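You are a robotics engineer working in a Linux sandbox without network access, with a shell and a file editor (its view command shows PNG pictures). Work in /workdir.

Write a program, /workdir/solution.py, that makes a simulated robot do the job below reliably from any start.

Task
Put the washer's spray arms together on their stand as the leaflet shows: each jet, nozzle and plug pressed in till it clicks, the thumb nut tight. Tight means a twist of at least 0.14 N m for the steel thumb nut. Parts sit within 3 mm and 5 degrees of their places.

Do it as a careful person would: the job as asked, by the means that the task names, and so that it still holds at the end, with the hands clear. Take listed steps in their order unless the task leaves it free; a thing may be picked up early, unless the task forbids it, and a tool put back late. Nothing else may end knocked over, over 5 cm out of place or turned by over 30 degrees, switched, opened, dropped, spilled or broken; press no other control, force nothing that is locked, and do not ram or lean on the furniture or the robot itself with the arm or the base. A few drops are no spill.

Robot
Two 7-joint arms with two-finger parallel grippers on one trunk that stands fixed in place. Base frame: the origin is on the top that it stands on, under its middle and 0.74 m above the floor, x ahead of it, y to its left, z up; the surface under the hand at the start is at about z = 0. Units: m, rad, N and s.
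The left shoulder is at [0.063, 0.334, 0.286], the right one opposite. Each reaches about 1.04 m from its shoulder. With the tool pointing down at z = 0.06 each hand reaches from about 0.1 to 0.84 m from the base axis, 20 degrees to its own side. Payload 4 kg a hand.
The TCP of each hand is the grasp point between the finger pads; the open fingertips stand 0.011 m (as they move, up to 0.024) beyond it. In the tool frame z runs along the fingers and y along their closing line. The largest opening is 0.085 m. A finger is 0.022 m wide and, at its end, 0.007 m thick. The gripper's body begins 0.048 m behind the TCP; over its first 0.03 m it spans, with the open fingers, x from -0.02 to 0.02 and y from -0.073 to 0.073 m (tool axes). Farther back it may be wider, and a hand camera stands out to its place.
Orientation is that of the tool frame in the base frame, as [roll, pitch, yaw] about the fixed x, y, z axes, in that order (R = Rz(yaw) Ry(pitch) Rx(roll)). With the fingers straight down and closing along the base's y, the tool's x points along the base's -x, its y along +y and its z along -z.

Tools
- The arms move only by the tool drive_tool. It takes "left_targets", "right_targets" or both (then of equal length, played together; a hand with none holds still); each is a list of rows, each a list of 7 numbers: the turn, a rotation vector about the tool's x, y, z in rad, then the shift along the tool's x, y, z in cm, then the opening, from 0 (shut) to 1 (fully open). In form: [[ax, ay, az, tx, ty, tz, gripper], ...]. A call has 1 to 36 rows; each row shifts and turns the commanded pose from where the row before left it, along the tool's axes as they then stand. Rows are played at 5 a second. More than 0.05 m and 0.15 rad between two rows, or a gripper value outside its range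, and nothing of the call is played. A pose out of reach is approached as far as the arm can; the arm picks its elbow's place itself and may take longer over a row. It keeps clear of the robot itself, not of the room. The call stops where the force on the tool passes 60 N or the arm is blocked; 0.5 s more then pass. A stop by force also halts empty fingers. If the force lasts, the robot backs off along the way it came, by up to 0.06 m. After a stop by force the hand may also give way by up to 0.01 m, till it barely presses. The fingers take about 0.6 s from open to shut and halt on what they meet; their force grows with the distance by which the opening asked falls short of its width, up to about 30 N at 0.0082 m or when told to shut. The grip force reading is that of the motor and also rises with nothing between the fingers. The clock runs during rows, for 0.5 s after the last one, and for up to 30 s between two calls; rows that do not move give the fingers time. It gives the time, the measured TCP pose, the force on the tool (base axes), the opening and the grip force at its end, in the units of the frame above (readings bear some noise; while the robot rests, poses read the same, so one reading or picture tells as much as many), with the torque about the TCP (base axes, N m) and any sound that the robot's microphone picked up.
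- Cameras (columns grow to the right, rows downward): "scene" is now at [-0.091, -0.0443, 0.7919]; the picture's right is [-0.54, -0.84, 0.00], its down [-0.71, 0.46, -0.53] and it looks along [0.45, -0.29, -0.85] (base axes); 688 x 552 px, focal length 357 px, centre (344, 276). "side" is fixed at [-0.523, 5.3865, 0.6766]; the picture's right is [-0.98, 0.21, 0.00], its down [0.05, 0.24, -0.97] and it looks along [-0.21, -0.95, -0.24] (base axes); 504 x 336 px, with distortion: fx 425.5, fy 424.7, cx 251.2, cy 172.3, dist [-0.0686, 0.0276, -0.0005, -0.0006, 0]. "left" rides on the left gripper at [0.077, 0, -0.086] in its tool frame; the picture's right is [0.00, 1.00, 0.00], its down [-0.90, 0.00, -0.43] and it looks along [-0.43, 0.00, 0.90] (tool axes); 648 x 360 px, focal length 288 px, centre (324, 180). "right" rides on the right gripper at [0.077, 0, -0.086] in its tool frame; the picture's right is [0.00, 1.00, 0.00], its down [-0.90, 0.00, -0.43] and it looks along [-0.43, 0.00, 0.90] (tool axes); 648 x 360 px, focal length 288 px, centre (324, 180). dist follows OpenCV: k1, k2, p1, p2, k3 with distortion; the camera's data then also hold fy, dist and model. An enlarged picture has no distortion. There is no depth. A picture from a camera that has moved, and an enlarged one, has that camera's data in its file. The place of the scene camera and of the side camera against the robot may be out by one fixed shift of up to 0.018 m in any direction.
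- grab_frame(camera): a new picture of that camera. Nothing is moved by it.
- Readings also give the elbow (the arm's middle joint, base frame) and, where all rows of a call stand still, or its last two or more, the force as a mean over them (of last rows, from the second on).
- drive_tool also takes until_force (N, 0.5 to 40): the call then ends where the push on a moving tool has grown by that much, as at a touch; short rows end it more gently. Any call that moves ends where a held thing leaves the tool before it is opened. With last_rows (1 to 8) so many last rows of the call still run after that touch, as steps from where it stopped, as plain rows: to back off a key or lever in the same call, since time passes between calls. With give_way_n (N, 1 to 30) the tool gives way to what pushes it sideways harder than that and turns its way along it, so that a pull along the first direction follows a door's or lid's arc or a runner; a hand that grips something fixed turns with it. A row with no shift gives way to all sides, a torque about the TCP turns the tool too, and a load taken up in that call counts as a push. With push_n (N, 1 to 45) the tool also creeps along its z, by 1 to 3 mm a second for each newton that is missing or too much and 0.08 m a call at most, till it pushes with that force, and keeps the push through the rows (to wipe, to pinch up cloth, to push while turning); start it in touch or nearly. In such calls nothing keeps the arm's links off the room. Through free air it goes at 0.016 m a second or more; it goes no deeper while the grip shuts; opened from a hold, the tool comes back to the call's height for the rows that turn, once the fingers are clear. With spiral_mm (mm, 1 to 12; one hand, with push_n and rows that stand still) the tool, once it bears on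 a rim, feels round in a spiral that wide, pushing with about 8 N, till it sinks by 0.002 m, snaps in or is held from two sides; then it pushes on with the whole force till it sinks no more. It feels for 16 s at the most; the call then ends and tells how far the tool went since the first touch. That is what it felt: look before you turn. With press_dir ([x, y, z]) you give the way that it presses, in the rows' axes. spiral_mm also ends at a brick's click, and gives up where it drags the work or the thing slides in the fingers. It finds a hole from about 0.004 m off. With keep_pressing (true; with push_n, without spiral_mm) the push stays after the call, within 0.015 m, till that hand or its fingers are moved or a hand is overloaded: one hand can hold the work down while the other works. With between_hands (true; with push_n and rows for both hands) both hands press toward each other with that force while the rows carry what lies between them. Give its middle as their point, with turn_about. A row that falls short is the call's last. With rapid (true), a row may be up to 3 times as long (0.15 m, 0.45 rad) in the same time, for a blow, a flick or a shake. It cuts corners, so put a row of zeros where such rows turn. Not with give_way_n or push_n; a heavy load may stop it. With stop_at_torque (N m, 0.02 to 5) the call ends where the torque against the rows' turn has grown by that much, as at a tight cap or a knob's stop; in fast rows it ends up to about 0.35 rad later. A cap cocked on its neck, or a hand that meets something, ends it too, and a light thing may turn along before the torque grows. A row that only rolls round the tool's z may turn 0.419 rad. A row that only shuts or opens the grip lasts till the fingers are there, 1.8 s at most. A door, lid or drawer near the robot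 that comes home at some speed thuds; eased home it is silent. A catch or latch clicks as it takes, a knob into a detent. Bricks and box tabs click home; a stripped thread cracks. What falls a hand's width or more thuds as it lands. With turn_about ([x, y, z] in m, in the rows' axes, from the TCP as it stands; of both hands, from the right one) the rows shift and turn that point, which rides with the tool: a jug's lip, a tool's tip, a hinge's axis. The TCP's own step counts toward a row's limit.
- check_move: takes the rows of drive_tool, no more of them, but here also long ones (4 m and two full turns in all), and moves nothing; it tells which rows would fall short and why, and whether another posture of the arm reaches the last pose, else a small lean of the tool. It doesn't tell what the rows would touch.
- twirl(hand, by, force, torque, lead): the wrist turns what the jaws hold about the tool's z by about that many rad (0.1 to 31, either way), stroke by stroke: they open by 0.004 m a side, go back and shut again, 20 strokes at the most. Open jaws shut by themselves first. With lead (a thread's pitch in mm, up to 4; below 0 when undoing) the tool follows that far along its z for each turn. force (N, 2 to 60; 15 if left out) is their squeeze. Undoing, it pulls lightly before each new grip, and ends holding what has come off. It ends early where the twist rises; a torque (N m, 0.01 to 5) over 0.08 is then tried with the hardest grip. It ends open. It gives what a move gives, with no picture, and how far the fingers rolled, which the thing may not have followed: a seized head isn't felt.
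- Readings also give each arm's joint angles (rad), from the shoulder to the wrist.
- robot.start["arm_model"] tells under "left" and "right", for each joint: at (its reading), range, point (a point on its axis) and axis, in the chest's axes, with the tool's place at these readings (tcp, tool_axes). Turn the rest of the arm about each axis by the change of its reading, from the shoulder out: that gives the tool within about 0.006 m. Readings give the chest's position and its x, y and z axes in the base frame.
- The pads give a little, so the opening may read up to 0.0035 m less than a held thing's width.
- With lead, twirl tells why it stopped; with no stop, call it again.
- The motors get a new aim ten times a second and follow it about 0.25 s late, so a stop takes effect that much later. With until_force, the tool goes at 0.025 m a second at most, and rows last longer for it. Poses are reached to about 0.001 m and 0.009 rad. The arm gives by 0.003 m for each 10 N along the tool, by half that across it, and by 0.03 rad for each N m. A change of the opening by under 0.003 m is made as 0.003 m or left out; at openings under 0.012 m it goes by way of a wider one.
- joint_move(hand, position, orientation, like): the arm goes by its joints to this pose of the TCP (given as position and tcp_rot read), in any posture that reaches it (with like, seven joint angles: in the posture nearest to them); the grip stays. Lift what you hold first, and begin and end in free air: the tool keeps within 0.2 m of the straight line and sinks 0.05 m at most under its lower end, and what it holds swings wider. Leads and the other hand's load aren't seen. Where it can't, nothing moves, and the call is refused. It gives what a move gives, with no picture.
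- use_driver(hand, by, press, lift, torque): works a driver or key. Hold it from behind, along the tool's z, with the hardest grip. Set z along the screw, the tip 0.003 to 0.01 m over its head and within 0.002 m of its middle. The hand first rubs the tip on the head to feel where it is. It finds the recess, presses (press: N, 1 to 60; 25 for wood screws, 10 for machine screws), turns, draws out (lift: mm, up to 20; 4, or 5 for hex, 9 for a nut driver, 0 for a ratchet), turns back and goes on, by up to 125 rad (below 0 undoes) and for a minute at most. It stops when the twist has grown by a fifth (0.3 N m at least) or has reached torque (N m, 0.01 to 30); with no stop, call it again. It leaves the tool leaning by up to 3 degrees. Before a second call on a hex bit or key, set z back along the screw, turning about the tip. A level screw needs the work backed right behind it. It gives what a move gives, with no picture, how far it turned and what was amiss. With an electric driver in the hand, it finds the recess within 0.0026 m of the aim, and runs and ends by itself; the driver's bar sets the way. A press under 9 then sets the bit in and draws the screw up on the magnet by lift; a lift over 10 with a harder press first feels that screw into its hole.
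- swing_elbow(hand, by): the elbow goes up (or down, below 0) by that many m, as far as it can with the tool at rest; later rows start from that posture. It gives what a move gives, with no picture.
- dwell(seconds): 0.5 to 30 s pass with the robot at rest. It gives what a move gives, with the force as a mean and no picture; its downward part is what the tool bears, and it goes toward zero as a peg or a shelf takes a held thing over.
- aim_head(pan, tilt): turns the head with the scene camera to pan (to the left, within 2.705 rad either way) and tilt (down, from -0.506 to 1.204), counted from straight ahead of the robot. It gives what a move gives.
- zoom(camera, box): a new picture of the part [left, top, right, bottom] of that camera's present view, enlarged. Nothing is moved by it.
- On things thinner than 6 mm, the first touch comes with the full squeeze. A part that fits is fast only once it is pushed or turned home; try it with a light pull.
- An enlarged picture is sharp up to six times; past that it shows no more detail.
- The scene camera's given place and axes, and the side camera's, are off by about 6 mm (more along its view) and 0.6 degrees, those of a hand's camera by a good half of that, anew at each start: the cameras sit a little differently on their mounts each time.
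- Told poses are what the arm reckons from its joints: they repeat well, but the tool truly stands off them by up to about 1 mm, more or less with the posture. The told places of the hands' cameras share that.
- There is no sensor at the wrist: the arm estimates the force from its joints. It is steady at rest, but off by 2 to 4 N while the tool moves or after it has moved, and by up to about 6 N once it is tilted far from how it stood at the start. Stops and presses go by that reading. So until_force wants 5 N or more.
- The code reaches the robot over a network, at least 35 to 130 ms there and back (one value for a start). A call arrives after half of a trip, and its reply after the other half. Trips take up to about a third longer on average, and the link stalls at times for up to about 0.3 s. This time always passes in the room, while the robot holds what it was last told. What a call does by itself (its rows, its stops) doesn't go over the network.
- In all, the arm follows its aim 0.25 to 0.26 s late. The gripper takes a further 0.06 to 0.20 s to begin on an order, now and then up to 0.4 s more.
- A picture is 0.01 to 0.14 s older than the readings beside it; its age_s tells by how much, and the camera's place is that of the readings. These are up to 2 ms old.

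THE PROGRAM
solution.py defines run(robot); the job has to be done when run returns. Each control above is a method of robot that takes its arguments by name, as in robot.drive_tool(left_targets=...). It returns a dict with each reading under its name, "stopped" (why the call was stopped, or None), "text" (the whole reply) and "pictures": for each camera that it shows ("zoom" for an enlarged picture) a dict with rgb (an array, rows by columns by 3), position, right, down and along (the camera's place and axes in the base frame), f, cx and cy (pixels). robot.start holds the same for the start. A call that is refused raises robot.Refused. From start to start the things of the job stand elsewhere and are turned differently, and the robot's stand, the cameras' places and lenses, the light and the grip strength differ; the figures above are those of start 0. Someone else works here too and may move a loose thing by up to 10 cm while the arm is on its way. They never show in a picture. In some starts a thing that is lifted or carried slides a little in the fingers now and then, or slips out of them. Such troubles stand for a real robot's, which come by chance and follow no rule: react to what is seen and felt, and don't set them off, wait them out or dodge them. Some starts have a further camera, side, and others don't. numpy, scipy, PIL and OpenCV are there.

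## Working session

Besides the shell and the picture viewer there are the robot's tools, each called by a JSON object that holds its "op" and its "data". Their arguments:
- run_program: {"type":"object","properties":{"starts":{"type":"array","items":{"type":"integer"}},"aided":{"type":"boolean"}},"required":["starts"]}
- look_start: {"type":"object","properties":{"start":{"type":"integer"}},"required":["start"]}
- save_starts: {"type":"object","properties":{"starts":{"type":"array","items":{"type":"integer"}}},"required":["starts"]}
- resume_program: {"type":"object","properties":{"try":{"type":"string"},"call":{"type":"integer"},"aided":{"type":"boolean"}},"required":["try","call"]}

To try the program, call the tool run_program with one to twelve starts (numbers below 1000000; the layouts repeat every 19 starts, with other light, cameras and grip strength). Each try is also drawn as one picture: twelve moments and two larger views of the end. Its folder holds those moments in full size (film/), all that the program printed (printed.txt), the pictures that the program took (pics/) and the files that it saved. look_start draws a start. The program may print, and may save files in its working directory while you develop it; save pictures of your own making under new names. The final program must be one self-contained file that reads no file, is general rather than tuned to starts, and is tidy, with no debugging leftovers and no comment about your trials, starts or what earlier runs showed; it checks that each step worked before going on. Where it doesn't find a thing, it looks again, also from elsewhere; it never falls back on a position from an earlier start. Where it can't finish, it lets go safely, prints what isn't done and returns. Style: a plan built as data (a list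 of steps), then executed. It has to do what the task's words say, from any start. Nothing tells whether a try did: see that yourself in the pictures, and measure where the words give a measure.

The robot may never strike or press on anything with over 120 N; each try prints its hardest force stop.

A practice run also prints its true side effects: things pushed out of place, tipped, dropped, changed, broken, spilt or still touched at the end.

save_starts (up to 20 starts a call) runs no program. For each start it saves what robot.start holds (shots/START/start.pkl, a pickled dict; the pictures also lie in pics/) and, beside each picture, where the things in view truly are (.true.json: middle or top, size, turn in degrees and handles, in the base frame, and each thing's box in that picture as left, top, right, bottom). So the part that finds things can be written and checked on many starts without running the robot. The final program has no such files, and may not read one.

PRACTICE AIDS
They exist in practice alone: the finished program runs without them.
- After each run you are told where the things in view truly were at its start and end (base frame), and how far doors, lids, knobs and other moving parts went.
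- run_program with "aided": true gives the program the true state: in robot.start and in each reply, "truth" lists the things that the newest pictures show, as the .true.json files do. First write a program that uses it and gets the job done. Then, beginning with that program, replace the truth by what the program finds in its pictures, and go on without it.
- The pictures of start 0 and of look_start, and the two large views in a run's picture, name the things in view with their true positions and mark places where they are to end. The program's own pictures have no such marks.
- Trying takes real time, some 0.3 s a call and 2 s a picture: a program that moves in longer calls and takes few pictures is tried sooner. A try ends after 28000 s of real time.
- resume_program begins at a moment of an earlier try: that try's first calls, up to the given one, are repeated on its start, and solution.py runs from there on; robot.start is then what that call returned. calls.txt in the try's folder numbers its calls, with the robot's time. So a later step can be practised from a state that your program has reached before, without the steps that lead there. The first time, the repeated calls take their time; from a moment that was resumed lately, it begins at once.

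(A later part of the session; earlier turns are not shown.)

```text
#703 fit the red nozzle: the fingers did not close on the red nozzle
#727 fit the red nozzle: the fingers did not close on the red nozzle
#808 fit the red nozzle: the right arm was stopped: stopped in row 2 (right hand): the held thing left the tool; the commanded pose is now the measured one
#809 the red nozzle has slipped from the fingers
#930 fit the red nozzle: the red nozzle does not go in
#933 fit the red nozzle: the right arm was stopped: stopped (right hand): the held thing left the tool; the commanded pose is now the measured one
#934 the red nozzle has slipped from the fingers
#937 fit the red nozzle: the red nozzle does not show in its place
#940 fit the red nozzle: the red nozzle does not show in its place
#949 fit the red nozzle: the red nozzle does not show in its place
#990 fit the red nozzle: the red nozzle does not go in
#1040 fit the red nozzle: the red nozzle does not go in
#1061 fit the red nozzle: the right arm was stopped: stopped (right hand): the held thing left the tool; the commanded pose is now the measured one
#1062 the red nozzle has slipped from the fingers

start 7: the program ran to its end; ended at 1415 s after 827 calls; force stops 0; side effects: none; picture: runs/041_start7/film.png
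truly, at the start (base frame, m): bearing ring middle [0.416, 0.279, 0.005], turned -101.0 degrees; wide wash arm middle [0.358, 0.145, 0.012], turned 0.0 degrees; narrow rinse arm middle [0.161, -0.128, 0.008], turned 176.0 degrees; brass bush middle [0.305, -0.289, 0.004], turned -151.0 degrees; steel thumb nut middle [0.533, -0.536, 0.008], turned 26.0 degrees; red rinse nozzle middle [0.376, -0.161, 0.013], turned -177.0 degrees; red rinse nozzle middle [0.218, -0.266, 0.007], turned -121.0 degrees; red rinse nozzle middle [0.319, -0.162, 0.013], turned -140.0 degrees; red rinse nozzle middle [0.355, -0.105, 0.013], turned -112.0 degrees; blue wash jet middle [0.272, 0.404, 0.009], turned -79.0 degrees; blue wash jet middle [0.483, 0.203, 0.009], turned -65.0 degrees; blue wash jet middle [0.326, -0.051, 0.015], turned 51.0 degrees; blue wash jet middle [0.324, 0.075, 0.009], turned -81.0 degrees; orange wash jet middle [0.074, 0.128, 0.009], turned 135.0 degrees; orange wash jet middle [0.533, 0.262, 0.009], turned 4.0 degrees; black end plug middle [0.151, 0.268, 0.009], turned -177.0 degrees
truly, at the end (base frame, m): bearing ring middle [0.324, -0.1, 0.029], turned -115.0 degrees; wide wash arm middle [0.324, -0.1, 0.046], turned -90.0 degrees; spacer sleeve middle [0.324, -0.099, 0.069], turned 147.0 degrees; narrow rinse arm middle [0.323, -0.1, 0.088], turned -90.0 degrees; brass bush middle [0.305, -0.289, 0.004], turned -151.0 degrees; steel thumb nut middle [0.533, -0.536, 0.008], turned 26.0 degrees; red rinse nozzle middle [0.381, -0.1, 0.101], turned -88.0 degrees; red rinse nozzle middle [0.218, -0.266, 0.007], turned -121.0 degrees; red rinse nozzle middle [0.218, -0.344, 0.007], turned -30.0 degrees; red rinse nozzle middle [0.372, -0.422,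 0.007], turned 150.0 degrees; blue wash jet middle [0.325, -0.19, 0.055], turned -63.0 degrees; blue wash jet middle [0.324, -0.01, 0.055], turned 32.0 degrees; blue wash jet middle [0.324, -0.155, 0.055], turned 34.0 degrees; blue wash jet middle [0.324, -0.045, 0.055], turned 125.0 degrees; orange wash jet middle [0.325, -0.222, 0.055], turned 138.0 degrees; orange wash jet middle [0.323, 0.022, 0.055], turned 14.0 degrees
#24 counts [1, 1, 1, 1, 1, 1, 2, 2, 4, 4] 2
#170 fit the wash arm: the left arm was stopped: stopped (left hand): the held thing left the tool; the commanded pose is now the measured one
#171 the wash arm has slipped from the fingers
#316 fit the blue jet: the fingers did not close on the blue jet
#795 fit the red nozzle: the red nozzle does not go in
#797 fit the red nozzle: there is no way to lay down the red nozzle
#799 fit the red nozzle: there is no way to lay down the red nozzle
#801 fit the red nozzle: there is no way to lay down the red nozzle
#803 fit the red nozzle: there is no way to lay down the red nozzle
#805 fit the red nozzle: there is no way to lay down the red nozzle
#807 fit the red nozzle: there is no way to lay down the red nozzle
#809 fit the red nozzle: there is no way to lay down the red nozzle
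#811 fit the red nozzle: there is no way to lay down the red nozzle
#813 fit the red nozzle: there is no way to lay down the red nozzle
#815 fit the red nozzle: there is no way to lay down the red nozzle
#817 fit the red nozzle: there is no way to lay down the red nozzle
#825 Not done: fit the red nozzle; fit the red nozzle; fit the red nozzle; fit the red nozzle; fit the brass bush; fit the thumb nut

start 8: the program ran to its end; ended at 1637 s after 1093 calls; force stops 0; side effects: none; picture: runs/041_start8/film.png
truly, at the start (base frame, m): bearing ring middle [0.524, 0.063, 0.005], turned 32.0 degrees; wide wash arm middle [0.127, 0.101, 0.012], turned 96.0 degrees; spacer sleeve middle [0.405, -0.294, 0.011], turned 136.0 degrees; narrow rinse arm middle [0.286, -0.173, 0.008], turned 70.0 degrees; brass bush middle [0.301, -0.497, 0.004], turned -7.0 degrees; steel thumb nut middle [0.484, -0.288, 0.008], turned 12.0 degrees; red rinse nozzle middle [0.517, -0.235, 0.007], turned -78.0 degrees; red rinse nozzle middle [0.464, -0.346, 0.007], turned 36.0 degrees; red rinse nozzle middle [0.491, -0.161, 0.007], turned -99.0 degrees; red rinse nozzle middle [0.551, -0.154, 0.007], turned -60.0 degrees; blue wash jet middle [0.368, 0.218, 0.009], turned -2.0 degrees; blue wash jet middle [0.238, 0.48, 0.009], turned -53.0 degrees; blue wash jet middle [0.485, 0.187, 0.009], turned 41.0 degrees; blue wash jet middle [0.305, 0.259, 0.009], turned -20.0 degrees; orange wash jet middle [0.588, 0.405, 0.009], turned -122.0 degrees; orange wash jet middle [0.148, 0.361, 0.009], turned 27.0 degrees
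truly, at the end (base frame, m): bearing ring middle [0.374, 0.0, 0.029], turned 17.0 degrees; wide wash arm middle [0.374, 0.001, 0.046], turned 90.0 degrees; spacer sleeve middle [0.374, 0.001, 0.069], turned 139.0 degrees; narrow rinse arm middle [0.353, -0.019, 0.075], turned 72.0 degrees; brass bush middle [0.301, -0.497, 0.004], turned -7.0 degrees; steel thumb nut middle [0.484, -0.288, 0.008], turned 12.0 degrees; red rinse nozzle middle [0.409, -0.037, 0.068], turned -120.0 degrees; red rinse nozzle middle [0.261, 0.012, 0.122], turned 30.0 degrees; red rinse nozzle middle [0.304, -0.003, 0.102], turned -121.0 degrees; red rinse nozzle middle [0.452, -0.051, 0.053], turned -60.0 degrees; blue wash jet middle [0.374, 0.091, 0.055], turned 131.0 degrees; blue wash jet middle [0.374, -0.089, 0.055], turned -57.0 degrees; blue wash jet middle [0.374, 0.056, 0.055], turned 111.0 degrees; blue wash jet middle [0.374, -0.054, 0.054], turned -163.0 degrees; orange wash jet middle [0.374, 0.123, 0.055], turned 4.0 degrees; orange wash jet middle [0.374, -0.121, 0.055], turned -24.0 degrees
#32 counts [1, 1, 1, 1, 1, 1, 2, 2, 4, 4] 2
#177 fit the blue jet: the right arm was stopped: stopped (right hand): the held thing left the tool; the commanded pose is now the measured one
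#178 the blue jet has slipped from the fingers
#280 fit the blue jet: the right arm was stopped: stopped (right hand): the held thing left the tool; the commanded pose is now the measured one
#281 the blue jet has slipped from the fingers
#917 fit the red nozzle: the red nozzle does not go in
#1057 fit the red nozzle: the red nozzle is not home
#1060 fit the red nozzle: the red nozzle does not show in its place
#1063 fit the red nozzle: the red nozzle does not show in its place
#1075 fit the red nozzle: the red nozzle does not show in its place
#1091 fit the red nozzle: there is no way to take the red nozzle
#1091 fit the red nozzle: no red nozzle is to be seen
#1091 fit the red nozzle: no red nozzle is to be seen
#1091 fit the red nozzle: no red nozzle is to be seen
#1091 fit the red nozzle: no red nozzle is to be seen
#1091 fit the red nozzle: no red nozzle is to be seen
#1091 fit the red nozzle: no red nozzle is to be seen
#1091 fit the red nozzle: no red nozzle is to be seen
#1093 Not done: fit the red nozzle; fit the brass bush; fit the thumb nut

start 9: the program ran to its end; ended at 1491 s after 686 calls; force stops 0; side effects: none; picture: runs/041_start9/film.png
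truly, at the start (base frame, m): bearing ring middle [0.49, 0.455, 0.005], turned -167.0 degrees; wide wash arm middle [0.294, 0.366, 0.012], turned -5.0 degrees; spacer sleeve middle [0.327, -0.301, 0.011], turned 110.0 degrees; narrow rinse arm middle [0.187, 0.053, 0.008], turned 29.0 degrees; brass bush middle [0.458, -0.127, 0.004], turned -89.0 degrees; steel thumb nut middle [0.467, -0.241, 0.008], turned 26.0 degrees; red rinse nozzle middle [0.353, -0.083, 0.007], turned 75.0 degrees; red rinse nozzle middle [0.345, -0.034, 0.007], turned 83.0 degrees; red rinse nozzle middle [0.111, -0.101, 0.007], turned -59.0 degrees; red rinse nozzle middle [0.377, -0.343, 0.007], turned -68.0 degrees; blue wash jet middle [0.343, 0.598, 0.009], turned -95.0 degrees; blue wash jet middle [0.542, 0.31, 0.009], turned -58.0 degrees; orange wash jet middle [0.52, 0.363, 0.009], turned -44.0 degrees; orange wash jet middle [0.444, 0.6, 0.009], turned 68.0 degrees; black end plug middle [0.382, 0.636, 0.009], turned 117.0 degrees; black end plug middle [0.341, 0.223, 0.015], turned 110.0 degrees
truly, at the end (base frame, m): bearing ring middle [0.373, 0.15, 0.029], turned -91.0 degrees; wide wash arm middle [0.374, 0.15, 0.046], turned -90.0 degrees; spacer sleeve middle [0.327, -0.301, 0.011], turned 110.0 degrees; narrow rinse arm middle [0.187, 0.053, 0.008], turned 29.0 degrees; brass bush middle [0.458, -0.127, 0.004], turned -89.0 degrees; steel thumb nut middle [0.467, -0.241, 0.008], turned 26.0 degrees; red rinse nozzle middle [0.353, -0.083, 0.007], turned 75.0 degrees; red rinse nozzle middle [0.345, -0.034, 0.007], turned 83.0 degrees; red rinse nozzle middle [0.111, -0.101, 0.007], turned -59.0 degrees; red rinse nozzle middle [0.377, -0.343, 0.007], turned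 -68.0 degrees; blue wash jet middle [0.374, 0.205, 0.055], turned -1.0 degrees; blue wash jet middle [0.375, 0.095, 0.055], turned -30.0 degrees; blue wash jet middle [0.374, 0.24, 0.054], turned -103.0 degrees; blue wash jet middle [0.375, 0.06, 0.055], turned -176.0 degrees; orange wash jet middle [0.374, 0.272, 0.054], turned 108.0 degrees; orange wash jet middle [0.385, 0.257, 0.06], turned -74.0 degrees
#33 counts [1, 1, 1, 1, 1, 1, 2, 2, 4, 4] 2
#164 fit the blue jet: the left arm was stopped: stopped (left hand): the held thing left the tool; the commanded pose is now the measured one
#165 the blue jet has slipped from the fingers
#433 fit the orange jet: the orange jet does not show in its place
#436 fit the orange jet: the orange jet does not show in its place
#442 fit the orange jet: the orange jet does not show in its place
#682 fit the orange jet: there is no way to take the orange jet
#682 fit the orange jet: there is no way to take the orange jet
#682 fit the orange jet: there is no way to take the orange jet
#682 fit the orange jet: there is no way to take the orange jet
#682 fit the orange jet: there is no way to take the orange jet
#682 fit the orange jet: there is no way to take the orange jet
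#682 fit the orange jet: there is no way to take the orange jet
#682 fit the orange jet: there is no way to take the orange jet
#682 fit the orange jet: there is no way to take the orange jet
#682 fit the orange jet: there is no way to take the orange jet
#682 fit the orange jet: there is no way to take the orange jet
#682 fit the orange jet: there is no way to take the orange jet
#683 Not done: fit the orange jet; fit the black end plug; fit the black end plug; fit the spacer sleeve; fit the rinse arm; fit the red nozzle; fit the red nozzle; fit the red nozzle; fit the red nozzle; fit the brass bush; fit the thumb nut

start 10: the program ran to its end; ended at 2002 s after 1095 calls; force stops 0; side effects: none; picture: runs/041_start10/film.png
truly, at the start (base frame, m): bearing ring middle [0.42, 0.074, 0.005], turned 164.0 degrees; wide wash arm middle [0.334, 0.15, 0.012], turned 0.0 degrees; spacer sleeve middle [0.296, -0.33, 0.011], turned 79.0 degrees; narrow rinse arm middle [0.026, -0.177, 0.008], turned 92.0 degrees; brass bush middle [0.441, -0.272, 0.004], turned -166.0 degrees; steel thumb nut middle [0.241, -0.284, 0.008], turned -84.0 degrees; red rinse nozzle middle [0.181, -0.141, 0.007], turned -37.0 degrees; red rinse nozzle middle [0.332, -0.132, 0.013], turned -173.0 degrees; red rinse nozzle middle [0.328, -0.571, 0.007], turned 12.0 degrees; red rinse nozzle middle [0.488, -0.406, 0.007], turned 22.0 degrees; blue wash jet middle [0.41, 0.396, 0.009], turned -103.0 degrees; blue wash jet middle [0.335, 0.091, 0.009], turned -64.0 degrees; blue wash jet middle [0.425, 0.345, 0.009], turned 30.0 degrees; blue wash jet middle [0.299, -0.08, 0.014], turned 105.0 degrees; orange wash jet middle [0.16, 0.043, 0.009], turned 3.0 degrees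; orange wash jet middle [0.331, 0.374, 0.009], turned 165.0 degrees
truly, at the end (base frame, m): bearing ring middle [0.325, -0.1, 0.029], turned 120.0 degrees; wide wash arm middle [0.324, -0.1, 0.046], turned -90.0 degrees; spacer sleeve middle [0.324, -0.099, 0.069], turned 79.0 degrees; narrow rinse arm middle [0.324, -0.1, 0.088], turned 89.0 degrees; brass bush middle [0.325, -0.1, 0.1], turned -166.0 degrees; steel thumb nut middle [0.324, -0.1, 0.112], turned -84.0 degrees; red rinse nozzle middle [0.382, -0.1, 0.099], turned -150.0 degrees; red rinse nozzle middle [0.266, -0.099, 0.099], turned -36.0 degrees; red rinse nozzle middle [0.429, -0.101, 0.099], turned -88.0 degrees; red rinse nozzle middle [0.217, -0.099, 0.099], turned 26.0 degrees; blue wash jet middle [0.325, -0.19, 0.054], turned 73.0 degrees; blue wash jet middle [0.324, -0.155, 0.055], turned -46.0 degrees; blue wash jet middle [0.324, -0.045, 0.055], turned 56.0 degrees; blue wash jet middle [0.324, -0.01, 0.055], turned 12.0 degrees; orange wash jet middle [0.324, 0.022, 0.055], turned 138.0 degrees; orange wash jet middle [0.325, -0.222, 0.055], turned 93.0 degrees
#51 counts [1, 1, 1, 1, 1, 1, 2, 2, 4, 4] 2
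#72 keep the blue jet within reach: there is no way to take the blue jet
#975 fit the red nozzle: the red nozzle does not go in
#1095 The spray arms are put together.

start 11: the program ran to its end; ended at 1852 s after 1106 calls; force stops 0; side effects: none; picture: runs/041_start11/film.png
truly, at the start (base frame, m): bearing ring middle [0.427, 0.165, 0.005], turned 24.0 degrees; wide wash arm middle [0.534, 0.065, 0.012], turned -92.0 degrees; spacer sleeve middle [0.416, -0.223, 0.011], turned -178.0 degrees; narrow rinse arm middle [0.588, -0.304, 0.008], turned 97.0 degrees; brass bush middle [0.361, -0.48, 0.004], turned -67.0 degrees; steel thumb nut middle [0.183, -0.145, 0.008], turned -6.0 degrees; red rinse nozzle middle [0.454, -0.104, 0.013], turned 106.0 degrees; red rinse nozzle middle [0.439, -0.388, 0.007], turned 140.0 degrees; red rinse nozzle middle [0.1, -0.268, 0.007], turned 165.0 degrees; red rinse nozzle middle [0.362, -0.084, 0.013], turned -166.0 degrees; blue wash jet middle [0.232, 0.072, 0.009], turned -15.0 degrees; blue wash jet middle [0.616, 0.4, 0.009], turned -152.0 degrees; blue wash jet middle [0.401, 0.49, 0.009], turned 167.0 degrees; blue wash jet middle [0.354, 0.549, 0.009], turned 143.0 degrees; orange wash jet middle [0.296, 0.254, 0.009], turned 56.0 degrees; orange wash jet middle [0.08, 0.194, 0.009], turned -18.0 degrees
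truly, at the end (base frame, m): bearing ring middle [0.375, 0.0, 0.029], turned 69.0 degrees; wide wash arm middle [0.374, 0.0, 0.046], turned 90.0 degrees; spacer sleeve middle [0.374, 0.0, 0.069], turned -178.0 degrees; narrow rinse arm middle [0.205, -0.003, 0.055], turned 92.0 degrees; brass bush middle [0.361, -0.48, 0.004], turned -67.0 degrees; steel thumb nut middle [0.183, -0.145, 0.008], turned -6.0 degrees; red rinse nozzle middle [0.254, -0.001, 0.088], turned 107.0 degrees; red rinse nozzle middle [0.299, 0.0, 0.105], turned 39.0 degrees; red rinse nozzle middle [0.234, -0.027, 0.012], turned 77.0 degrees; red rinse nozzle middle [0.147, -0.005, 0.044], turned -81.0 degrees; blue wash jet middle [0.374, -0.09, 0.054], turned -166.0 degrees; blue wash jet middle [0.374, -0.055, 0.055], turned -65.0 degrees; blue wash jet middle [0.374, 0.09, 0.055], turned 61.0 degrees; blue wash jet middle [0.374, 0.055, 0.055], turned 74.0 degrees; orange wash jet middle [0.374, 0.122, 0.055], turned 135.0 degrees; orange wash jet middle [0.374, -0.122, 0.055], turned -11.0 degrees
#51 counts [1, 1, 1, 1, 1, 1, 2, 2, 4, 4] 2
#443 fit the orange jet: the right arm was stopped: stopped (right hand): the held thing left the tool; the commanded pose is now the measured one
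#444 the orange jet has slipped from the fingers
#841 fit the red nozzle: the red nozzle does not go in
#882 fit the red nozzle: the red nozzle does not show in its place
#885 fit the red nozzle: the red nozzle does not show in its place
#891 fit the red nozzle: the red nozzle does not show in its place
#937 fit the red nozzle: the red nozzle does not go in
#1070 fit the red nozzle: the red nozzle does not go in
#1072 fit the red nozzle: there is no way to lay down the red nozzle
#1074 fit the red nozzle: there is no way to lay down the red nozzle
#1076 fit the red nozzle: there is no way to lay down the red nozzle
#1078 fit the red nozzle: there is no way to lay down the red nozzle
#1080 fit the red nozzle: there is no way to lay down the red nozzle
#1082 fit the red nozzle: there is no way to lay down the red nozzle
#1084 fit the red nozzle: there is no way to lay down the red nozzle
#1086 fit the red nozzle: there is no way to lay down the red nozzle
#1088 fit the red nozzle: there is no way to lay down the red nozzle
#1090 fit the red nozzle: there is no way to lay down the red nozzle
#1092 fit the red nozzle: there is no way to lay down the red nozzle
#1100 Not done: fit the red nozzle; fit the brass bush; fit the thumb nut

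start 12: the program ran to its end; ended at 2312 s after 1216 calls; force stops 0; side effects: none; picture: runs/041_start12/film.png
truly, at the start (base frame, m): bearing ring middle [0.487, 0.357, 0.005], turned -132.0 degrees; wide wash arm middle [0.244, 0.168, 0.012], turned -3.0 degrees; spacer sleeve middle [0.373, -0.294, 0.011], turned -155.0 degrees; narrow rinse arm middle [0.17, -0.573, 0.008], turned -74.0 degrees; brass bush middle [0.488, -0.482, 0.004], turned 64.0 degrees; steel thumb nut middle [0.152, -0.383, 0.008], turned -169.0 degrees; red rinse nozzle middle [0.307, -0.334, 0.007], turned -115.0 degrees; red rinse nozzle middle [0.346, -0.406, 0.007], turned -61.0 degrees; red rinse nozzle middle [0.363, -0.213, 0.013], turned 130.0 degrees; blue wash jet middle [0.457, 0.22, 0.009], turned 57.0 degrees; blue wash jet middle [0.418, 0.288, 0.009], turned 91.0 degrees; blue wash jet middle [0.417, 0.095, 0.009], turned -67.0 degrees; blue wash jet middle [0.102, -0.055, 0.009], turned -22.0 degrees; orange wash jet middle [0.284, 0.367, 0.009], turned -83.0 degrees; orange wash jet middle [0.366, -0.112, 0.015], turned 87.0 degrees; black end plug middle [0.191, 0.003, 0.009], turned 144.0 degrees
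truly, at the end (base frame, m): bearing ring middle [0.324, -0.1, 0.029], turned -12.0 degrees; wide wash arm middle [0.324, -0.1, 0.046], turned -90.0 degrees; spacer sleeve middle [0.324, -0.099, 0.069], turned -155.0 degrees; narrow rinse arm middle [0.323, -0.099, 0.088], turned -90.0 degrees; brass bush middle [0.46, -0.232, 0.004], turned 96.0 degrees; steel thumb nut middle [0.152, -0.383, 0.008], turned -169.0 degrees; red rinse nozzle middle [0.429, -0.099, 0.099], turned -150.0 degrees; red rinse nozzle middle [0.217, -0.099, 0.099], turned -2.0 degrees; red rinse nozzle middle [0.381, -0.099, 0.099], turned -131.0 degrees; blue wash jet middle [0.324, -0.155, 0.055], turned 14.0 degrees; blue wash jet middle [0.324, -0.045, 0.055], turned 59.0 degrees; blue wash jet middle [0.325, -0.01, 0.055], turned -1.0 degrees; blue wash jet middle [0.323, -0.19, 0.055], turned -6.0 degrees; orange wash jet middle [0.323, -0.222, 0.055], turned -20.0 degrees; orange wash jet middle [0.325, 0.022, 0.055], turned 32.0 degrees; black end plug middle [0.325, 0.054, 0.054], turned 129.0 degrees
#30 counts [1, 1, 1, 1, 1, 1, 2, 2, 4, 4] 2
#611 fit the black end plug: the black end plug does not go in
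#706 fit the rinse arm: the right arm was stopped: stopped (right hand): the held thing left the tool; the commanded pose is now the measured one
#707 the rinse arm has slipped from the fingers
#915 fit the red nozzle: the left arm was stopped: stopped (left hand): the held thing left the tool; the commanded pose is now the measured one
#916 the red nozzle has slipped from the fingers
#1013 fit the brass bush: the right arm was stopped: stopped (right hand): the held thing left the tool; the commanded pose is now the measured one
#1014 the brass bush has slipped from the fingers
#1211 fit the brass bush: there is no way to take the brass bush
#1211 fit the brass bush: there is no way to take the brass bush
#1211 fit the brass bush: there is no way to take the brass bush
#1211 fit the brass bush: there is no way to take the brass bush
#1211 fit the brass bush: there is no way to take the brass bush
#1211 fit the brass bush: there is no way to take the brass bush
#1211 fit the brass bush: there is no way to take the brass bush
#1211 fit the brass bush: there is no way to take the brass bush
#1211 fit the brass bush: there is no way to take the brass bush
#1211 fit the brass bush: there is no way to take the brass bush
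#1211 fit the brass bush: there is no way to take the brass bush
#1213 Not done: fit the brass bush; fit the thumb nut

start 14: the program ran to its end; ended at 2351 s after 1255 calls; force stops 0; side effects: none; picture: runs/041_start14/film.png
truly, at the start (base frame, m): bearing ring middle [0.486, 0.083, 0.005], turned -167.0 degrees; wide wash arm middle [0.4, -0.105, 0.012], turned 0.0 degrees; spacer sleeve middle [0.365, -0.877, 0.011], turned 169.0 degrees; narrow rinse arm middle [0.486, -0.631, 0.008], turned -94.0 degrees; brass bush middle [0.431, -0.747, 0.004], turned -26.0 degrees; steel thumb nut middle [0.222, -0.612, 0.008], turned -101.0 degrees; red rinse nozzle middle [0.359, -0.392, 0.013], turned -91.0 degrees; red rinse nozzle middle [0.147, -0.672, 0.007], turned -7.0 degrees; red rinse nozzle middle [0.436, -0.725, 0.007], turned 69.0 degrees; red rinse nozzle middle [0.599, -0.74, 0.007], turned 11.0 degrees; blue wash jet middle [0.174, 0.049, 0.009], turned 145.0 degrees; blue wash jet middle [0.229, -0.292, 0.009], turned 87.0 degrees; blue wash jet middle [0.148, 0.116, 0.009], turned -150.0 degrees; blue wash jet middle [0.061, -0.064, 0.009], turned 90.0 degrees; orange wash jet middle [0.397, -0.156, 0.009], turned -74.0 degrees; orange wash jet middle [0.347, 0.101, 0.009], turned -39.0 degrees
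truly, at the end (base frame, m): bearing ring middle [0.375, -0.35, 0.029], turned -167.0 degrees; wide wash arm middle [0.374, -0.349, 0.046], turned -90.0 degrees; spacer sleeve middle [0.374, -0.35, 0.069], turned 169.0 degrees; narrow rinse arm middle [0.374, -0.35, 0.088], turned -91.0 degrees; brass bush middle [0.375, -0.35, 0.1], turned -26.0 degrees; steel thumb nut middle [0.374, -0.35, 0.112], turned -102.0 degrees; red rinse nozzle middle [0.316, -0.349, 0.099], turned 32.0 degrees; red rinse nozzle middle [0.267, -0.349, 0.1], turned 138.0 degrees; red rinse nozzle middle [0.479, -0.351, 0.099], turned 26.0 degrees; red rinse nozzle middle [0.431, -0.35, 0.099], turned 15.0 degrees; blue wash jet middle [0.375, -0.404, 0.055], turned -106.0 degrees; blue wash jet middle [0.374, -0.259, 0.054], turned 136.0 degrees; blue wash jet middle [0.374, -0.294, 0.055], turned 108.0 degrees; blue wash jet middle [0.375, -0.439, 0.055], turned 130.0 degrees; orange wash jet middle [0.374, -0.227, 0.055], turned -74.0 degrees; orange wash jet middle [0.375, -0.471, 0.055], turned -41.0 degrees
#26 counts [1, 1, 1, 1, 1, 1, 2, 2, 4, 4] 2
#145 fit the blue jet: the blue jet does not show in its place
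#603 fit the black end plug: there is no way to take the black end plug
#650 fit the black end plug: there is no way to take the black end plug
#909 fit the red nozzle: the red nozzle does not go in
#960 fit the red nozzle: the red nozzle does not show in its place
#963 fit the red nozzle: the red nozzle does not show in its place
#969 fit the red nozzle: the red nozzle does not show in its place
#1003 fit the red nozzle: the red nozzle does not go in
#1024 fit the red nozzle: the right arm was stopped: stopped (right hand): the held thing left the tool; the commanded pose is now the measured one
#1025 the red nozzle has slipped from the fingers
#1056 fit the red nozzle: the right arm was stopped: stopped (right hand): the held thing left the tool; the commanded pose is now the measured one
#1057 the red nozzle has slipped from the fingers
#1252 The spray arms are put together.

start 17: the program ran to its end; ended at 1917 s after 1173 calls; force stops 0; side effects: none; picture: runs/041_start17/film.png
truly, at the start (base frame, m): bearing ring middle [0.539, -0.006, 0.005], turned 50.0 degrees; wide wash arm middle [0.298, -0.118, 0.012], turned 4.0 degrees; spacer sleeve middle [0.53, -0.843, 0.011], turned -71.0 degrees; narrow rinse arm middle [0.173, -0.493, 0.008], turned 78.0 degrees; brass bush middle [0.393, -0.551, 0.004], turned -49.0 degrees; steel thumb nut middle [0.479, -0.567, 0.008], turned -18.0 degrees; red rinse nozzle middle [0.412, -0.516, 0.007], turned -15.0 degrees; red rinse nozzle middle [0.376, -0.664, 0.007], turned -88.0 degrees; red rinse nozzle middle [0.086, -0.635, 0.007], turned 59.0 degrees; blue wash jet middle [0.493, -0.189, 0.009], turned 170.0 degrees; blue wash jet middle [0.412, -0.268, 0.015], turned -60.0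 degrees; blue wash jet middle [0.33, -0.222, 0.015], turned 109.0 degrees; blue wash jet middle [0.533, -0.072, 0.009], turned 176.0 degrees; orange wash jet middle [0.062, -0.055, 0.009], turned 8.0 degrees; orange wash jet middle [0.383, -0.195, 0.008], turned 44.0 degrees; black end plug middle [0.35, 0.161, 0.009], turned 113.0 degrees
truly, at the end (base frame, m): bearing ring middle [0.375, -0.35, 0.029], turned 51.0 degrees; wide wash arm middle [0.374, -0.349, 0.046], turned -90.0 degrees; spacer sleeve middle [0.374, -0.35, 0.069], turned -116.0 degrees; narrow rinse arm middle [0.452, -0.351, 0.094], turned 96.0 degrees; brass bush middle [0.393, -0.551, 0.004], turned -49.0 degrees; steel thumb nut middle [0.479, -0.567, 0.008], turned -18.0 degrees; red rinse nozzle middle [0.405, -0.358, 0.129], turned 98.0 degrees; red rinse nozzle middle [0.551, -0.339, 0.057], turned -126.0 degrees; red rinse nozzle middle [0.508, -0.345, 0.078], turned 55.0 degrees; red rinse nozzle middle [0.547, -0.221, 0.012], turned 0.0 degrees; blue wash jet middle [0.374, -0.439, 0.055], turned 40.0 degrees; blue wash jet middle [0.374, -0.404, 0.055], turned -171.0 degrees; blue wash jet middle [0.375, -0.294, 0.055], turned 162.0 degrees; blue wash jet middle [0.375, -0.259, 0.054], turned 171.0 degrees; orange wash jet middle [0.373, -0.471, 0.055], turned 40.0 degrees; orange wash jet middle [0.375, -0.227, 0.055], turned 3.0 degrees
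#25 counts [1, 1, 1, 1, 1, 1, 2, 2, 4, 4] 2
#869 fit the red nozzle: the red nozzle does not show in its place
#872 fit the red nozzle: the red nozzle does not show in its place
#878 fit the red nozzle: the red nozzle does not show in its place
#923 fit the red nozzle: the red nozzle does not go in
#972 fit the red nozzle: the red nozzle does not show in its place
#975 fit the red nozzle: the red nozzle does not show in its place
#981 fit the red nozzle: the red nozzle does not show in its place
#1039 fit the red nozzle: the red nozzle does not show in its place
#1042 fit the red nozzle: the red nozzle does not show in its place
#1048 fit the red nozzle: the red nozzle does not show in its place
#1147 fit the red nozzle: there is no way to take the red nozzle
#1169 fit the red nozzle: there is no way to take the red nozzle
#1169 fit the red nozzle: there is no way to take the red nozzle
#1169 fit the red nozzle: there is no way to take the red nozzle
#1169 fit the red nozzle: there is no way to take the red nozzle
#1169 fit the red nozzle: there is no way to take the red nozzle
#1169 fit the red nozzle: there is no way to take the red nozzle
#1169 fit the red nozzle: there is no way to take the red nozzle
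#1169 fit the red nozzle: there is no way to take the red nozzle
#1169 fit the red nozzle: there is no way to take the red nozzle
#1169 fit the red nozzle: there is no way to take the red nozzle
#1169 fit the red nozzle: there is no way to take the red nozzle
#1171 Not done: fit the red nozzle; fit the brass bush; fit the thumb nut
```

```bash
cd /workdir && cat dev/show.sh && cat src/80_fitter.py
```

```text
#!/bin/bash
# compact log: show.sh run [extra grep -v pattern]
cut -c1-${W:-190} /workdir/runs/$1*/log.txt | grep -v "survey pic\|travel.*True\|berths\|${2:-XXXX}" | sed 's/ tilt [0-9]* yaw.*//; s/^\(#[0-9]*\) [0-9]*s/\1/; s/  */ /g'
# ---------------------------------------------------------------- handling the parts

TOUCH, PRESS = 8.0, 26.0
CATCH = 2000.0  # what a peg's catch resists with, in N for each m of depth
NUT_TORQUE, NUT_PITCH = 0.25, 1.25
HOME = 0.0035  # how high over its seat a picture may show a part that is home


class Fitter:
    """Takes parts, lays them down, and fits them."""

    def __init__(self, bench, arms, scout):
        self.bench, self.arms, self.scout = bench, arms, scout
        self.shunned = []
        self.placed = None
        self.clicks_before = self.misses = 0
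        self.has_searched = False

    def planner(self, extra=()):
        return Planner(self.bench, self.arms, self.shunned, list(extra) + solids_of(filter(None, [self.placed])))

    @property
    def holder(self):
        return next((arm for arm in self.arms if arm.held), None)

    def approach(self, move, opening=None):
        """Go to a move's hover; a move to which there is no way is shunned from then on."""
        move.arm.take_turn()
        arrived = move.arm.travel(move.hover, opening, solids_of(filter(None, [self.placed])))
        arrived = arrived and move.arm.can_slide(move.pose)
        if not arrived:
            self.shunned += [move] * 3
        return arrived

    def reach(self, choose, what):
        """Go to the hover of the best move to which there is a way."""
        for _ in range(8):
            move = choose()
            if move is None:
                break
            if self.approach(move, None if move.arm.held else move.opening):
                return move
        raise Setback(f"there is no way to {what}")

    # taking and laying down

    def fetch(self, choose, what):
        """Go to the part that `choose` names, look at it closely, and take it once the picture bears it out;
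        one that is partly hidden from close by counts as borne out once a second look round has shown it there."""
        bench, fresh, refound, looker = self.bench, [], [], None
        for _ in range(10):
            move = choose()
            if move is None:
                break
            arm, thing, before = move.arm, move.thing, list(bench.loose)
            is_confirmed = thing in fresh and arm is looker and arm.pose.is_near(move.hover, 0.02, 0.45)
            if not self.approach(move, move.opening):
                continue
            if not is_confirmed:
                self.scout.take_in([arm.look_at(thing.points, 0.03)], None if thing in refound else thing)
            elif move.grasp:
                return self.grip(move)
            else:
                self.sweep(move)
            fresh, looker = [one for one in bench.loose if one not in before] + refound, arm
            count = sum(one.kind is thing.kind for one in before)
            if len(bench.of_kind(thing.kind)) < count:
                self.scout.search(thing.kind, count, thing.middle)
                refound = [one for one in bench.loose if np.linalg.norm(one.middle - thing.middle) < 0.005]
                self.shunned += [move] * len(refound)
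        raise Setback(f"there is no way to take {what}")

    def sweep(self, move):
        arm = move.arm
        if arm.feel(move.pose, TOUCH) > 0.004:
            self.give_up(move, f"the fingers met something by the {move.thing.kind.name}")
        self.bench.loose.remove(move.thing)
        arm.feel(move.pose.shifted(move.way), TOUCH)
        arm.slide(move.pose, 0.015)
        arm.slide(move.hover)

    def grip(self, move):
        arm, name = move.arm, move.thing.kind.name
        if arm.feel(move.pose, TOUCH) > 0.004:
            self.give_up(move, f"the fingers met something by the {name}")
        arm.set_grip(0.0)
        if not -0.0045 < arm.width - move.grasp.width < 0.003:
            arm.set_grip(move.opening)
            self.give_up(move, f"the fingers did not close on the {name}")
        arm.held, arm.opening, self.has_searched = held_by(move), move.grasp.width, False
        self.bench.loose.remove(move.thing)
        arm.lift(0.03 * unit(move.hover.p - move.pose.p))
        return arm

    def give_up(self, move, reason):
        self.shunned.append(move)
        move.arm.slide(move.hover)
        raise Setback(reason)

    def lay_down(self, arm, berths):
        def choose():
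            planner = self.planner()
            return planner.best(planner.layings(arm, arm.held, arm.opening, berths, arm.pose))

        move = self.reach(choose, f"lay down the {arm.held.kind.name}")
        arm.feel(move.pose, TOUCH)
        arm.held = None
        self.bench.loose.append(move.thing)
        arm.set_grip(move.opening)
        arm.slide(move.hover)

    def take(self, seat):
        """Get a part for a seat into a hand that can fit it; by way of the table where it lies awkwardly."""
        bench, kind = self.bench, seat.kind

        @functools.lru_cache(maxsize=1)
        def berths():
            return self.planner().berths(seat, self.holder.pose.p if self.holder else bench.of_kind(kind)[0].middle)

        def choose():
            planner, things = self.planner(), bench.of_kind(kind)
            direct = planner.direct_pick(things, seat)
            least = min((cost for cost in planner.seat_costs.values() if cost is not None), default=0.0)
            if not things or direct and direct.cost < least + (4.0 if kind.form == "bar" else 2.6):
                return direct
            return (planner.shifting_pick(things, berths()) or direct) if direct else planner.way_out(things, berths())

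        for _ in range(4):
            if not self.has_searched and choose() is None:
                self.has_searched = True
                self.scout.search(kind, len(bench.of_kind(kind)) + 1)
            if not bench.of_kind(kind):
                raise Setback(f"no {kind.name} is to be seen")
            arm, planner = self.fetch(choose, f"the {kind.name}"), self.planner()
            if planner.best(planner.seatings(arm, arm.held, arm.opening, seat)):
                return arm
            self.lay_down(arm, berths())
        raise Setback(f"the {kind.name} cannot be held so that it fits")

    # fitting

    def sight(self, arm, seat, screen=()):
        """Take a picture of the held part and its seat, and note how the part lies in the fingers.
        Gives the view and the seat's pose in it, which is None unless both showed well."""
        mouth = seat.pose.p + UP * (0.0 if seat.kind.form == "peg" else seat_hover(seat) - 0.04)
        view = arm.look_at(np.vstack([arm.pose.out(arm.held.points), mouth]), 0.009)
        hold = measure_hold(arm, view, screen)
        if hold.support > 0.3:
            arm.held = Thing(seat.kind, hold.pose)
        view.screen = arm.screen()
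        shown = measure_seat(self.bench, view, seat)
        if seat.kind.form == "peg":
            rim = measure_hole(self.bench, view, Thing(seat.kind, arm.pose * arm.held.pose), shown.pose)
            shown = rim if rim.support > 0.7 and rim.seen > 0.12 else shown
        return view, shown.pose if hold.support > 0.3 and shown.support > 0.25 else None

    def line_up(self, arm, seat):
        """Bring the held part over its seat, till a picture of both shows it there. Gives the move that is left."""
        kind, error, shown = seat.kind, Pose(), None
        for _ in range(8):
            planner = self.planner()
            move = planner.best(planner.seatings(arm, arm.held, arm.opening, seat))
            if move is None:
                break
            move = move._replace(pose=error * move.pose, hover=error * move.hover)
            is_lined_up = shown and arm.pose.is_near(move.hover, 0.002, 0.02 if kind.form == "bar" else 0.05)
            if not self.approach(move):
                continue
            if is_lined_up:
                return move
            shown = self.sight(arm, seat)[1]
            if shown:
                turned = about_z(wrap(shown.yaw - seat.pose.yaw) * (kind.form == "bar"))
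                error = Pose(shown.p, turned) * Pose(-seat.pose.p)
            else:
                self.shunned.append(move)
        raise Setback(f"the {kind.name} could not be lined up")

    def push_course(self, seat, depth, straighten=0.0):
        """Where the head of a peg that is `depth` in its hole has to go sideways under a push: onto the hole's axis,
        and outward as a spray arm tips over its saddle."""
        outward = (seat.pose.p - self.bench.stand.p) * LEVEL
        distance, _, saddle_height = np.array(SADDLES[seat.kind is NOZZLE][:3]) / 1000
        lever, height = np.linalg.norm(outward) - distance - SADDLE_HALF, seat.pose.p[2] + 0.019 - saddle_height

        def course(gone, load):
            dip = gone - max(min(load / CATCH, 0.7 * seat.kind.stem) - depth, 0.0) - 0.0004
            tilt = np.clip(dip / lever, 0.0, 0.09) if lever > 0.015 else 0.0
            return straighten * min(load / 6, 1.0) + tilt * height * unit(outward)

        return course

    def sound(self, arm, seat):
        """With the held peg's tip resting on the spray arm, a picture leaves no doubt about its distance.
        Gives the tool's pose that has the tip in the hole's mouth, or None."""
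        with arm.under_load():
            view, shown = self.sight(arm, seat)
            tool = arm.pose
        if shown is None:
            return None
        tip = (tool * arm.held.pose).out((0.0, 0.0, -seat.kind.stem))
        on_arm = view.on_plane(view.pixels(tip), shown.p[2])
        arm.held = Thing(seat.kind, arm.held.pose.shifted(tool.R.T @ (on_arm - tip)))
        return tool.shifted(shown.p - on_arm) if np.linalg.norm(shown.p - on_arm) < 0.008 else None

    def insert(self, arm, move, seat):
        """Set the held peg down on its hole's rim to find the way in, and push it in till it sticks.
        Gives its height over the seat, or None."""
        kind, gap = seat.kind, 0.0015
        mouth = move.hover.shifted(0.0035 * unit(move.hover.R[:, 1] * LEVEL) - HOVER_GAP * UP)
        for attempt in range(4):
            arm.move([arm.pose.at_height(mouth.p[2] + gap + 0.002), mouth.raised(gap + 0.002), mouth.raised(gap)])
            for sunk, load in arm.bear_down(arm.held.middle, self.push_course(seat, 0.0), 0.0):
                is_on_rim = load > 3.5 and sunk - gap < (0.0005 if attempt else 0.004)
                if is_on_rim or load > 11.5 or sunk - gap > 0.009 or self.clicks > self.clicks_before:
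                    break
            if not is_on_rim:
                return max(kind.stem + gap - sunk, kind.stem - load / CATCH) if self.is_stuck(arm, seat) else None
            mouth = self.sound(arm, seat)
            if mouth is None:
                break
        return None

    def is_stuck(self, arm, seat):
        """Tell from a picture whether the held peg stands upright in its hole."""
        with arm.under_load():
            shown = self.sight(arm, seat, solids_of(self.bench.fitted))[1]
            peg = arm.pose * arm.held.pose
        return shown is not None and peg.R[2, 2] > 0.98 and np.linalg.norm((peg.p - shown.p) * LEVEL) < 0.004

    def thread(self, arm, move, seat):
        """Lower the held part on the spindle, till it is so low that it may be let go. Gives its height, or None."""
        kind = seat.kind
        for offset in (0.0, 0.0016, -0.0016):
            aside = offset * heading(yaw_and_lean(move.pose)[0])
            arm.slide(arm.pose.at_height(move.hover.p[2] - 0.012))
            arm.slide(move.hover.shifted(aside - 0.015 * UP))
            for _ in range(1 if kind is NUT else 2):
                arm.feel(move.pose.shifted(aside * (kind is NUT)), TOUCH, 0.002 if kind is NUT else 0.005)
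                height = seat_hover(seat) + arm.measured().p[2] + arm.drift[2] - move.hover.p[2]
                if height < (0.0065 if kind.form == "bar" else 0.0085 if kind is NUT else 0.0115):
                    return height
        return None

    def put(self, arm, seat):
        """Leave the held part in its hole or on the spindle."""
        kind, self.clicks_before = seat.kind, self.clicks
        move = self.line_up(arm, seat)
        height = (self.insert if kind.form == "peg" else self.thread)(arm, move, seat)
        if height is None:
            arm.slide(arm.pose.at_height(move.hover.p[2]))
            self.shunned.append(move)
            raise Setback(f"the {kind.name} does not go in")
        self.placed, arm.held = Thing(kind, seat.pose.raised(max(height, 0.0))), None
        arm.set_grip(move.opening)
        arm.slide(arm.pose.at_height(move.hover.p[2] + 0.012 * (kind.form == "peg")))

    def gauge(self, arm, seat):
        """Look at the placed part; gives its pose as it shows, the seat's, and how high it stands over its seat.
        It counts as lost once it has not shown from three sides."""
        kind = seat.kind
        most = kind.stem + 0.002 if kind.form == "peg" else 0.016
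        view = arm.look_at(np.vstack([seat.points, seat.points + most * UP]), 0.018)
        result, shown, height = measure_seated(self.bench, view, seat, most)
        if result.support * min(1.0, result.seen / 0.3) > 0.35:
            self.placed, self.misses = Thing(kind, seat.pose.raised(max(height, 0.0))), 0
            return result.pose, shown, height
        toppled = kind.form == "peg" and measure_toppled(view, seat)
        if toppled and toppled.support > 0.45:
            self.pull_out(Thing(kind, toppled.pose), seat)
            raise Setback(f"the {kind.name} has keeled over")
        self.shunned += [Move(0.0, arm, Pose(arm.pose.p, about_z(angle) @ arm.pose.R).raised(-0.015), None, 0.0)
                         for angle in np.linspace(-0.5, 0.5, 7)]
        self.misses += 1
        if self.misses == 3:
            self.placed, self.misses, self.shunned = None, 0, []
            self.scout.search(kind, len(self.bench.of_kind(kind)) + 1, seat.pose.p)
        raise Setback(f"the {kind.name} does not show in its place")

    def pull_out(self, thing, seat):
        """Take back a part that sits askew in its hole or on the spindle."""
        self.placed = None
        self.bench.loose.append(thing)
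        berths = self.planner().berths(seat, seat.pose.p)
        self.grip(self.reach(lambda: self.planner().shifting_pick([thing], berths), f"take out the {thing.kind.name}"))

    def press(self, seat):
        """Press the placed peg with the shut fingers till it clicks; where it binds, rock it under the load.
        Tells whether it has clicked and feels home."""
        def choose():
            planner = self.planner()
            return planner.best(planner.presses(self.placed))

        move, crown = self.reach(choose, f"press the {seat.kind.name}"), (0.0, 0.0, seat.kind.height)
        arm, planned, has_clicked = move.arm, self.placed.pose.out(crown), self.clicks > self.clicks_before
        peg, shown, height = self.gauge(arm, seat)
        straighten = np.clip((shown.p - peg.out(crown)) * LEVEL, -0.002, 0.002)
        touch = move.pose.shifted(peg.out(crown) - planned).raised(-0.002)
        arm.move([touch.raised(0.005), touch.raised(0.003)])
        course = self.push_course(seat, seat.kind.stem - height, straighten)
        tip = move.pose.into(planned + 0.002 * UP)
        for sunk, load in arm.bear_down(tip, course, 0.6):
            is_done = load > 7 if has_clicked else self.clicks > self.clicks_before
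            if is_done or load > PRESS or sunk > height + 0.013:
                break
        pressed = arm.pose
        for radius in (0.0015, 0.003, 0.0045):
            if self.clicks == self.clicks_before and load > PRESS:
                arm.move([pressed.shifted(radius * heading(angle)) for angle in YAWS[::2]] + [pressed])
        felt = arm.measured().out(tip)[2] + arm.drift[2] - shown.out(crown)[2]
        arm.slide(touch.raised(0.026), 0.015)
        return self.clicks > self.clicks_before and felt < 0.0025

    def twirl(self, arm, place, by):
        """Turn the nut for some strokes, with the tool set upright at a place."""
        arm.slide(Pose(place, tool_axes(yaw_and_lean(arm.pose)[0])), 0.015)
        reply = arm.call("twirl", hand=arm.side, by=by, force=20.0, torque=NUT_TORQUE * (1 if by > 0 else 3),
                         lead=math.copysign(NUT_PITCH, by))
        arm.resume()
        arm.grip = arm.opening = arm.width
        return reply

    def tighten(self, seat):
        """Turn the placed nut till it goes no further under the torque. Tells whether it is then home."""
        move = self.reach(lambda: self.planner().best(self.planner().turnings(seat)), "turn the thumb nut")
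        arm, is_tight = move.arm, False
        place = move.pose.p + (self.gauge(arm, seat)[1].p - seat.pose.p) * LEVEL
        for _ in range(8):
            reply = self.twirl(arm, place, 31.0)
            is_tight = "torque asked" in (reply["stopped"] or "") and reply.get("fingers rolled", 0.0) < 1.5
            if is_tight:
                break
        arm.slide(arm.pose.at_height(move.hover.p[2]))
        if self.gauge(arm, seat)[-1] < HOME:
            return is_tight
        self.undo(arm, place, seat)
        return False

    def undo(self, arm, place, seat):
        """Turn back a nut that has stuck on its way down, and take it off."""
        for _ in range(4):
            self.twirl(arm, place + 0.004 * UP, -31.0)
            if arm.width < 2 * NUT.radius + 0.003:
                self.placed, arm.grip = None, 0.0
                arm.held = Thing(NUT, Pose((0.0, 0.0, fingertip(arm.width)), TOOL_DOWN))
                break
        arm.slide(arm.pose.at_height(place[2] + 0.04), 0.015)

    def check(self, seat, arm):
        """Tell from a picture whether the placed part is home on the spindle; if not, take it back."""
        arm = arm or self.reach(lambda: self.planner().best(self.planner().viewings(seat)), f"see the {seat.kind.name}").arm
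        pose, _, height = self.gauge(arm, seat)
        if height > HOME:
            self.pull_out(Thing(seat.kind, pose), seat)
        return height <= HOME

    @property
    def clicks(self):
        return sum(arm.clicks for arm in self.arms)

    def fit_part(self, seat):
        kind, arm = seat.kind, None
        self.recover(seat, is_due=True)
        if self.placed is None:
            arm = self.take(seat)
            self.put(arm, seat)
        if not (self.press(seat) if kind.form == "peg" else self.tighten(seat) if kind is NUT else self.check(seat, arm)):
            raise Setback(f"the {kind.name} is not home")
        self.placed, self.shunned = None, []
        self.bench.fitted.append(seat)

    def recover(self, seat, is_due=False):
        """Empty the hands after a setback. A part that was due and was lost by its seat may have dropped onto it."""
        arm = self.holder
        if arm is None:
            return
        part = Thing(arm.held.kind, arm.pose * arm.held.pose)
        arm.set_grip(0.0)
        if arm.width > 0.003:
            is_on_spindle = np.linalg.norm((part.pose.p - self.bench.stand.p) * LEVEL) < 0.012
            arm.slide(arm.pose.raised(max(0.015, (SPINDLE_TOP + 0.02 - part.foot) * is_on_spindle)), 0.015)
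            self.lay_down(arm, self.planner().berths(Thing(part.kind, seat.pose), part.middle))
            return
        print(f"the {part.kind.name} has slipped from the fingers")
        arm.held, arm.opening = None, 0.0
        if is_due and np.linalg.norm((part.pose.p - seat.pose.p) * LEVEL) < 0.012:
            self.placed = seat
        else:
            self.scout.search(part.kind, len(self.bench.of_kind(part.kind)) + 1, part.middle)

    def let_go(self, seat):
        """Empty the hands for good: at a berth, or else on whatever lies below."""
        try:
            self.recover(seat)
        except Setback:
            arm = self.holder
            if arm is not None:
                arm.feel(arm.pose.at_height(0.0), TOUCH)
                arm.held = None
                arm.set_grip(arm.opening + 0.01)
                arm.slide(arm.pose.raised(0.04))

    def free(self, seat, future):
        """Move away the parts for a seat that the solids yet to come would shut in."""
        def shut_in():
            return self.planner(future).shut_in(seat.kind)

        self.recover(seat)
        for _ in self.bench.of_kind(seat.kind):
            if shut_in():
                berths = self.planner(future).berths(seat, shut_in()[0].middle)
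                arm = self.fetch(lambda: self.planner().way_out(shut_in(), berths), f"the {seat.kind.name}")
                self.lay_down(arm, berths)
```

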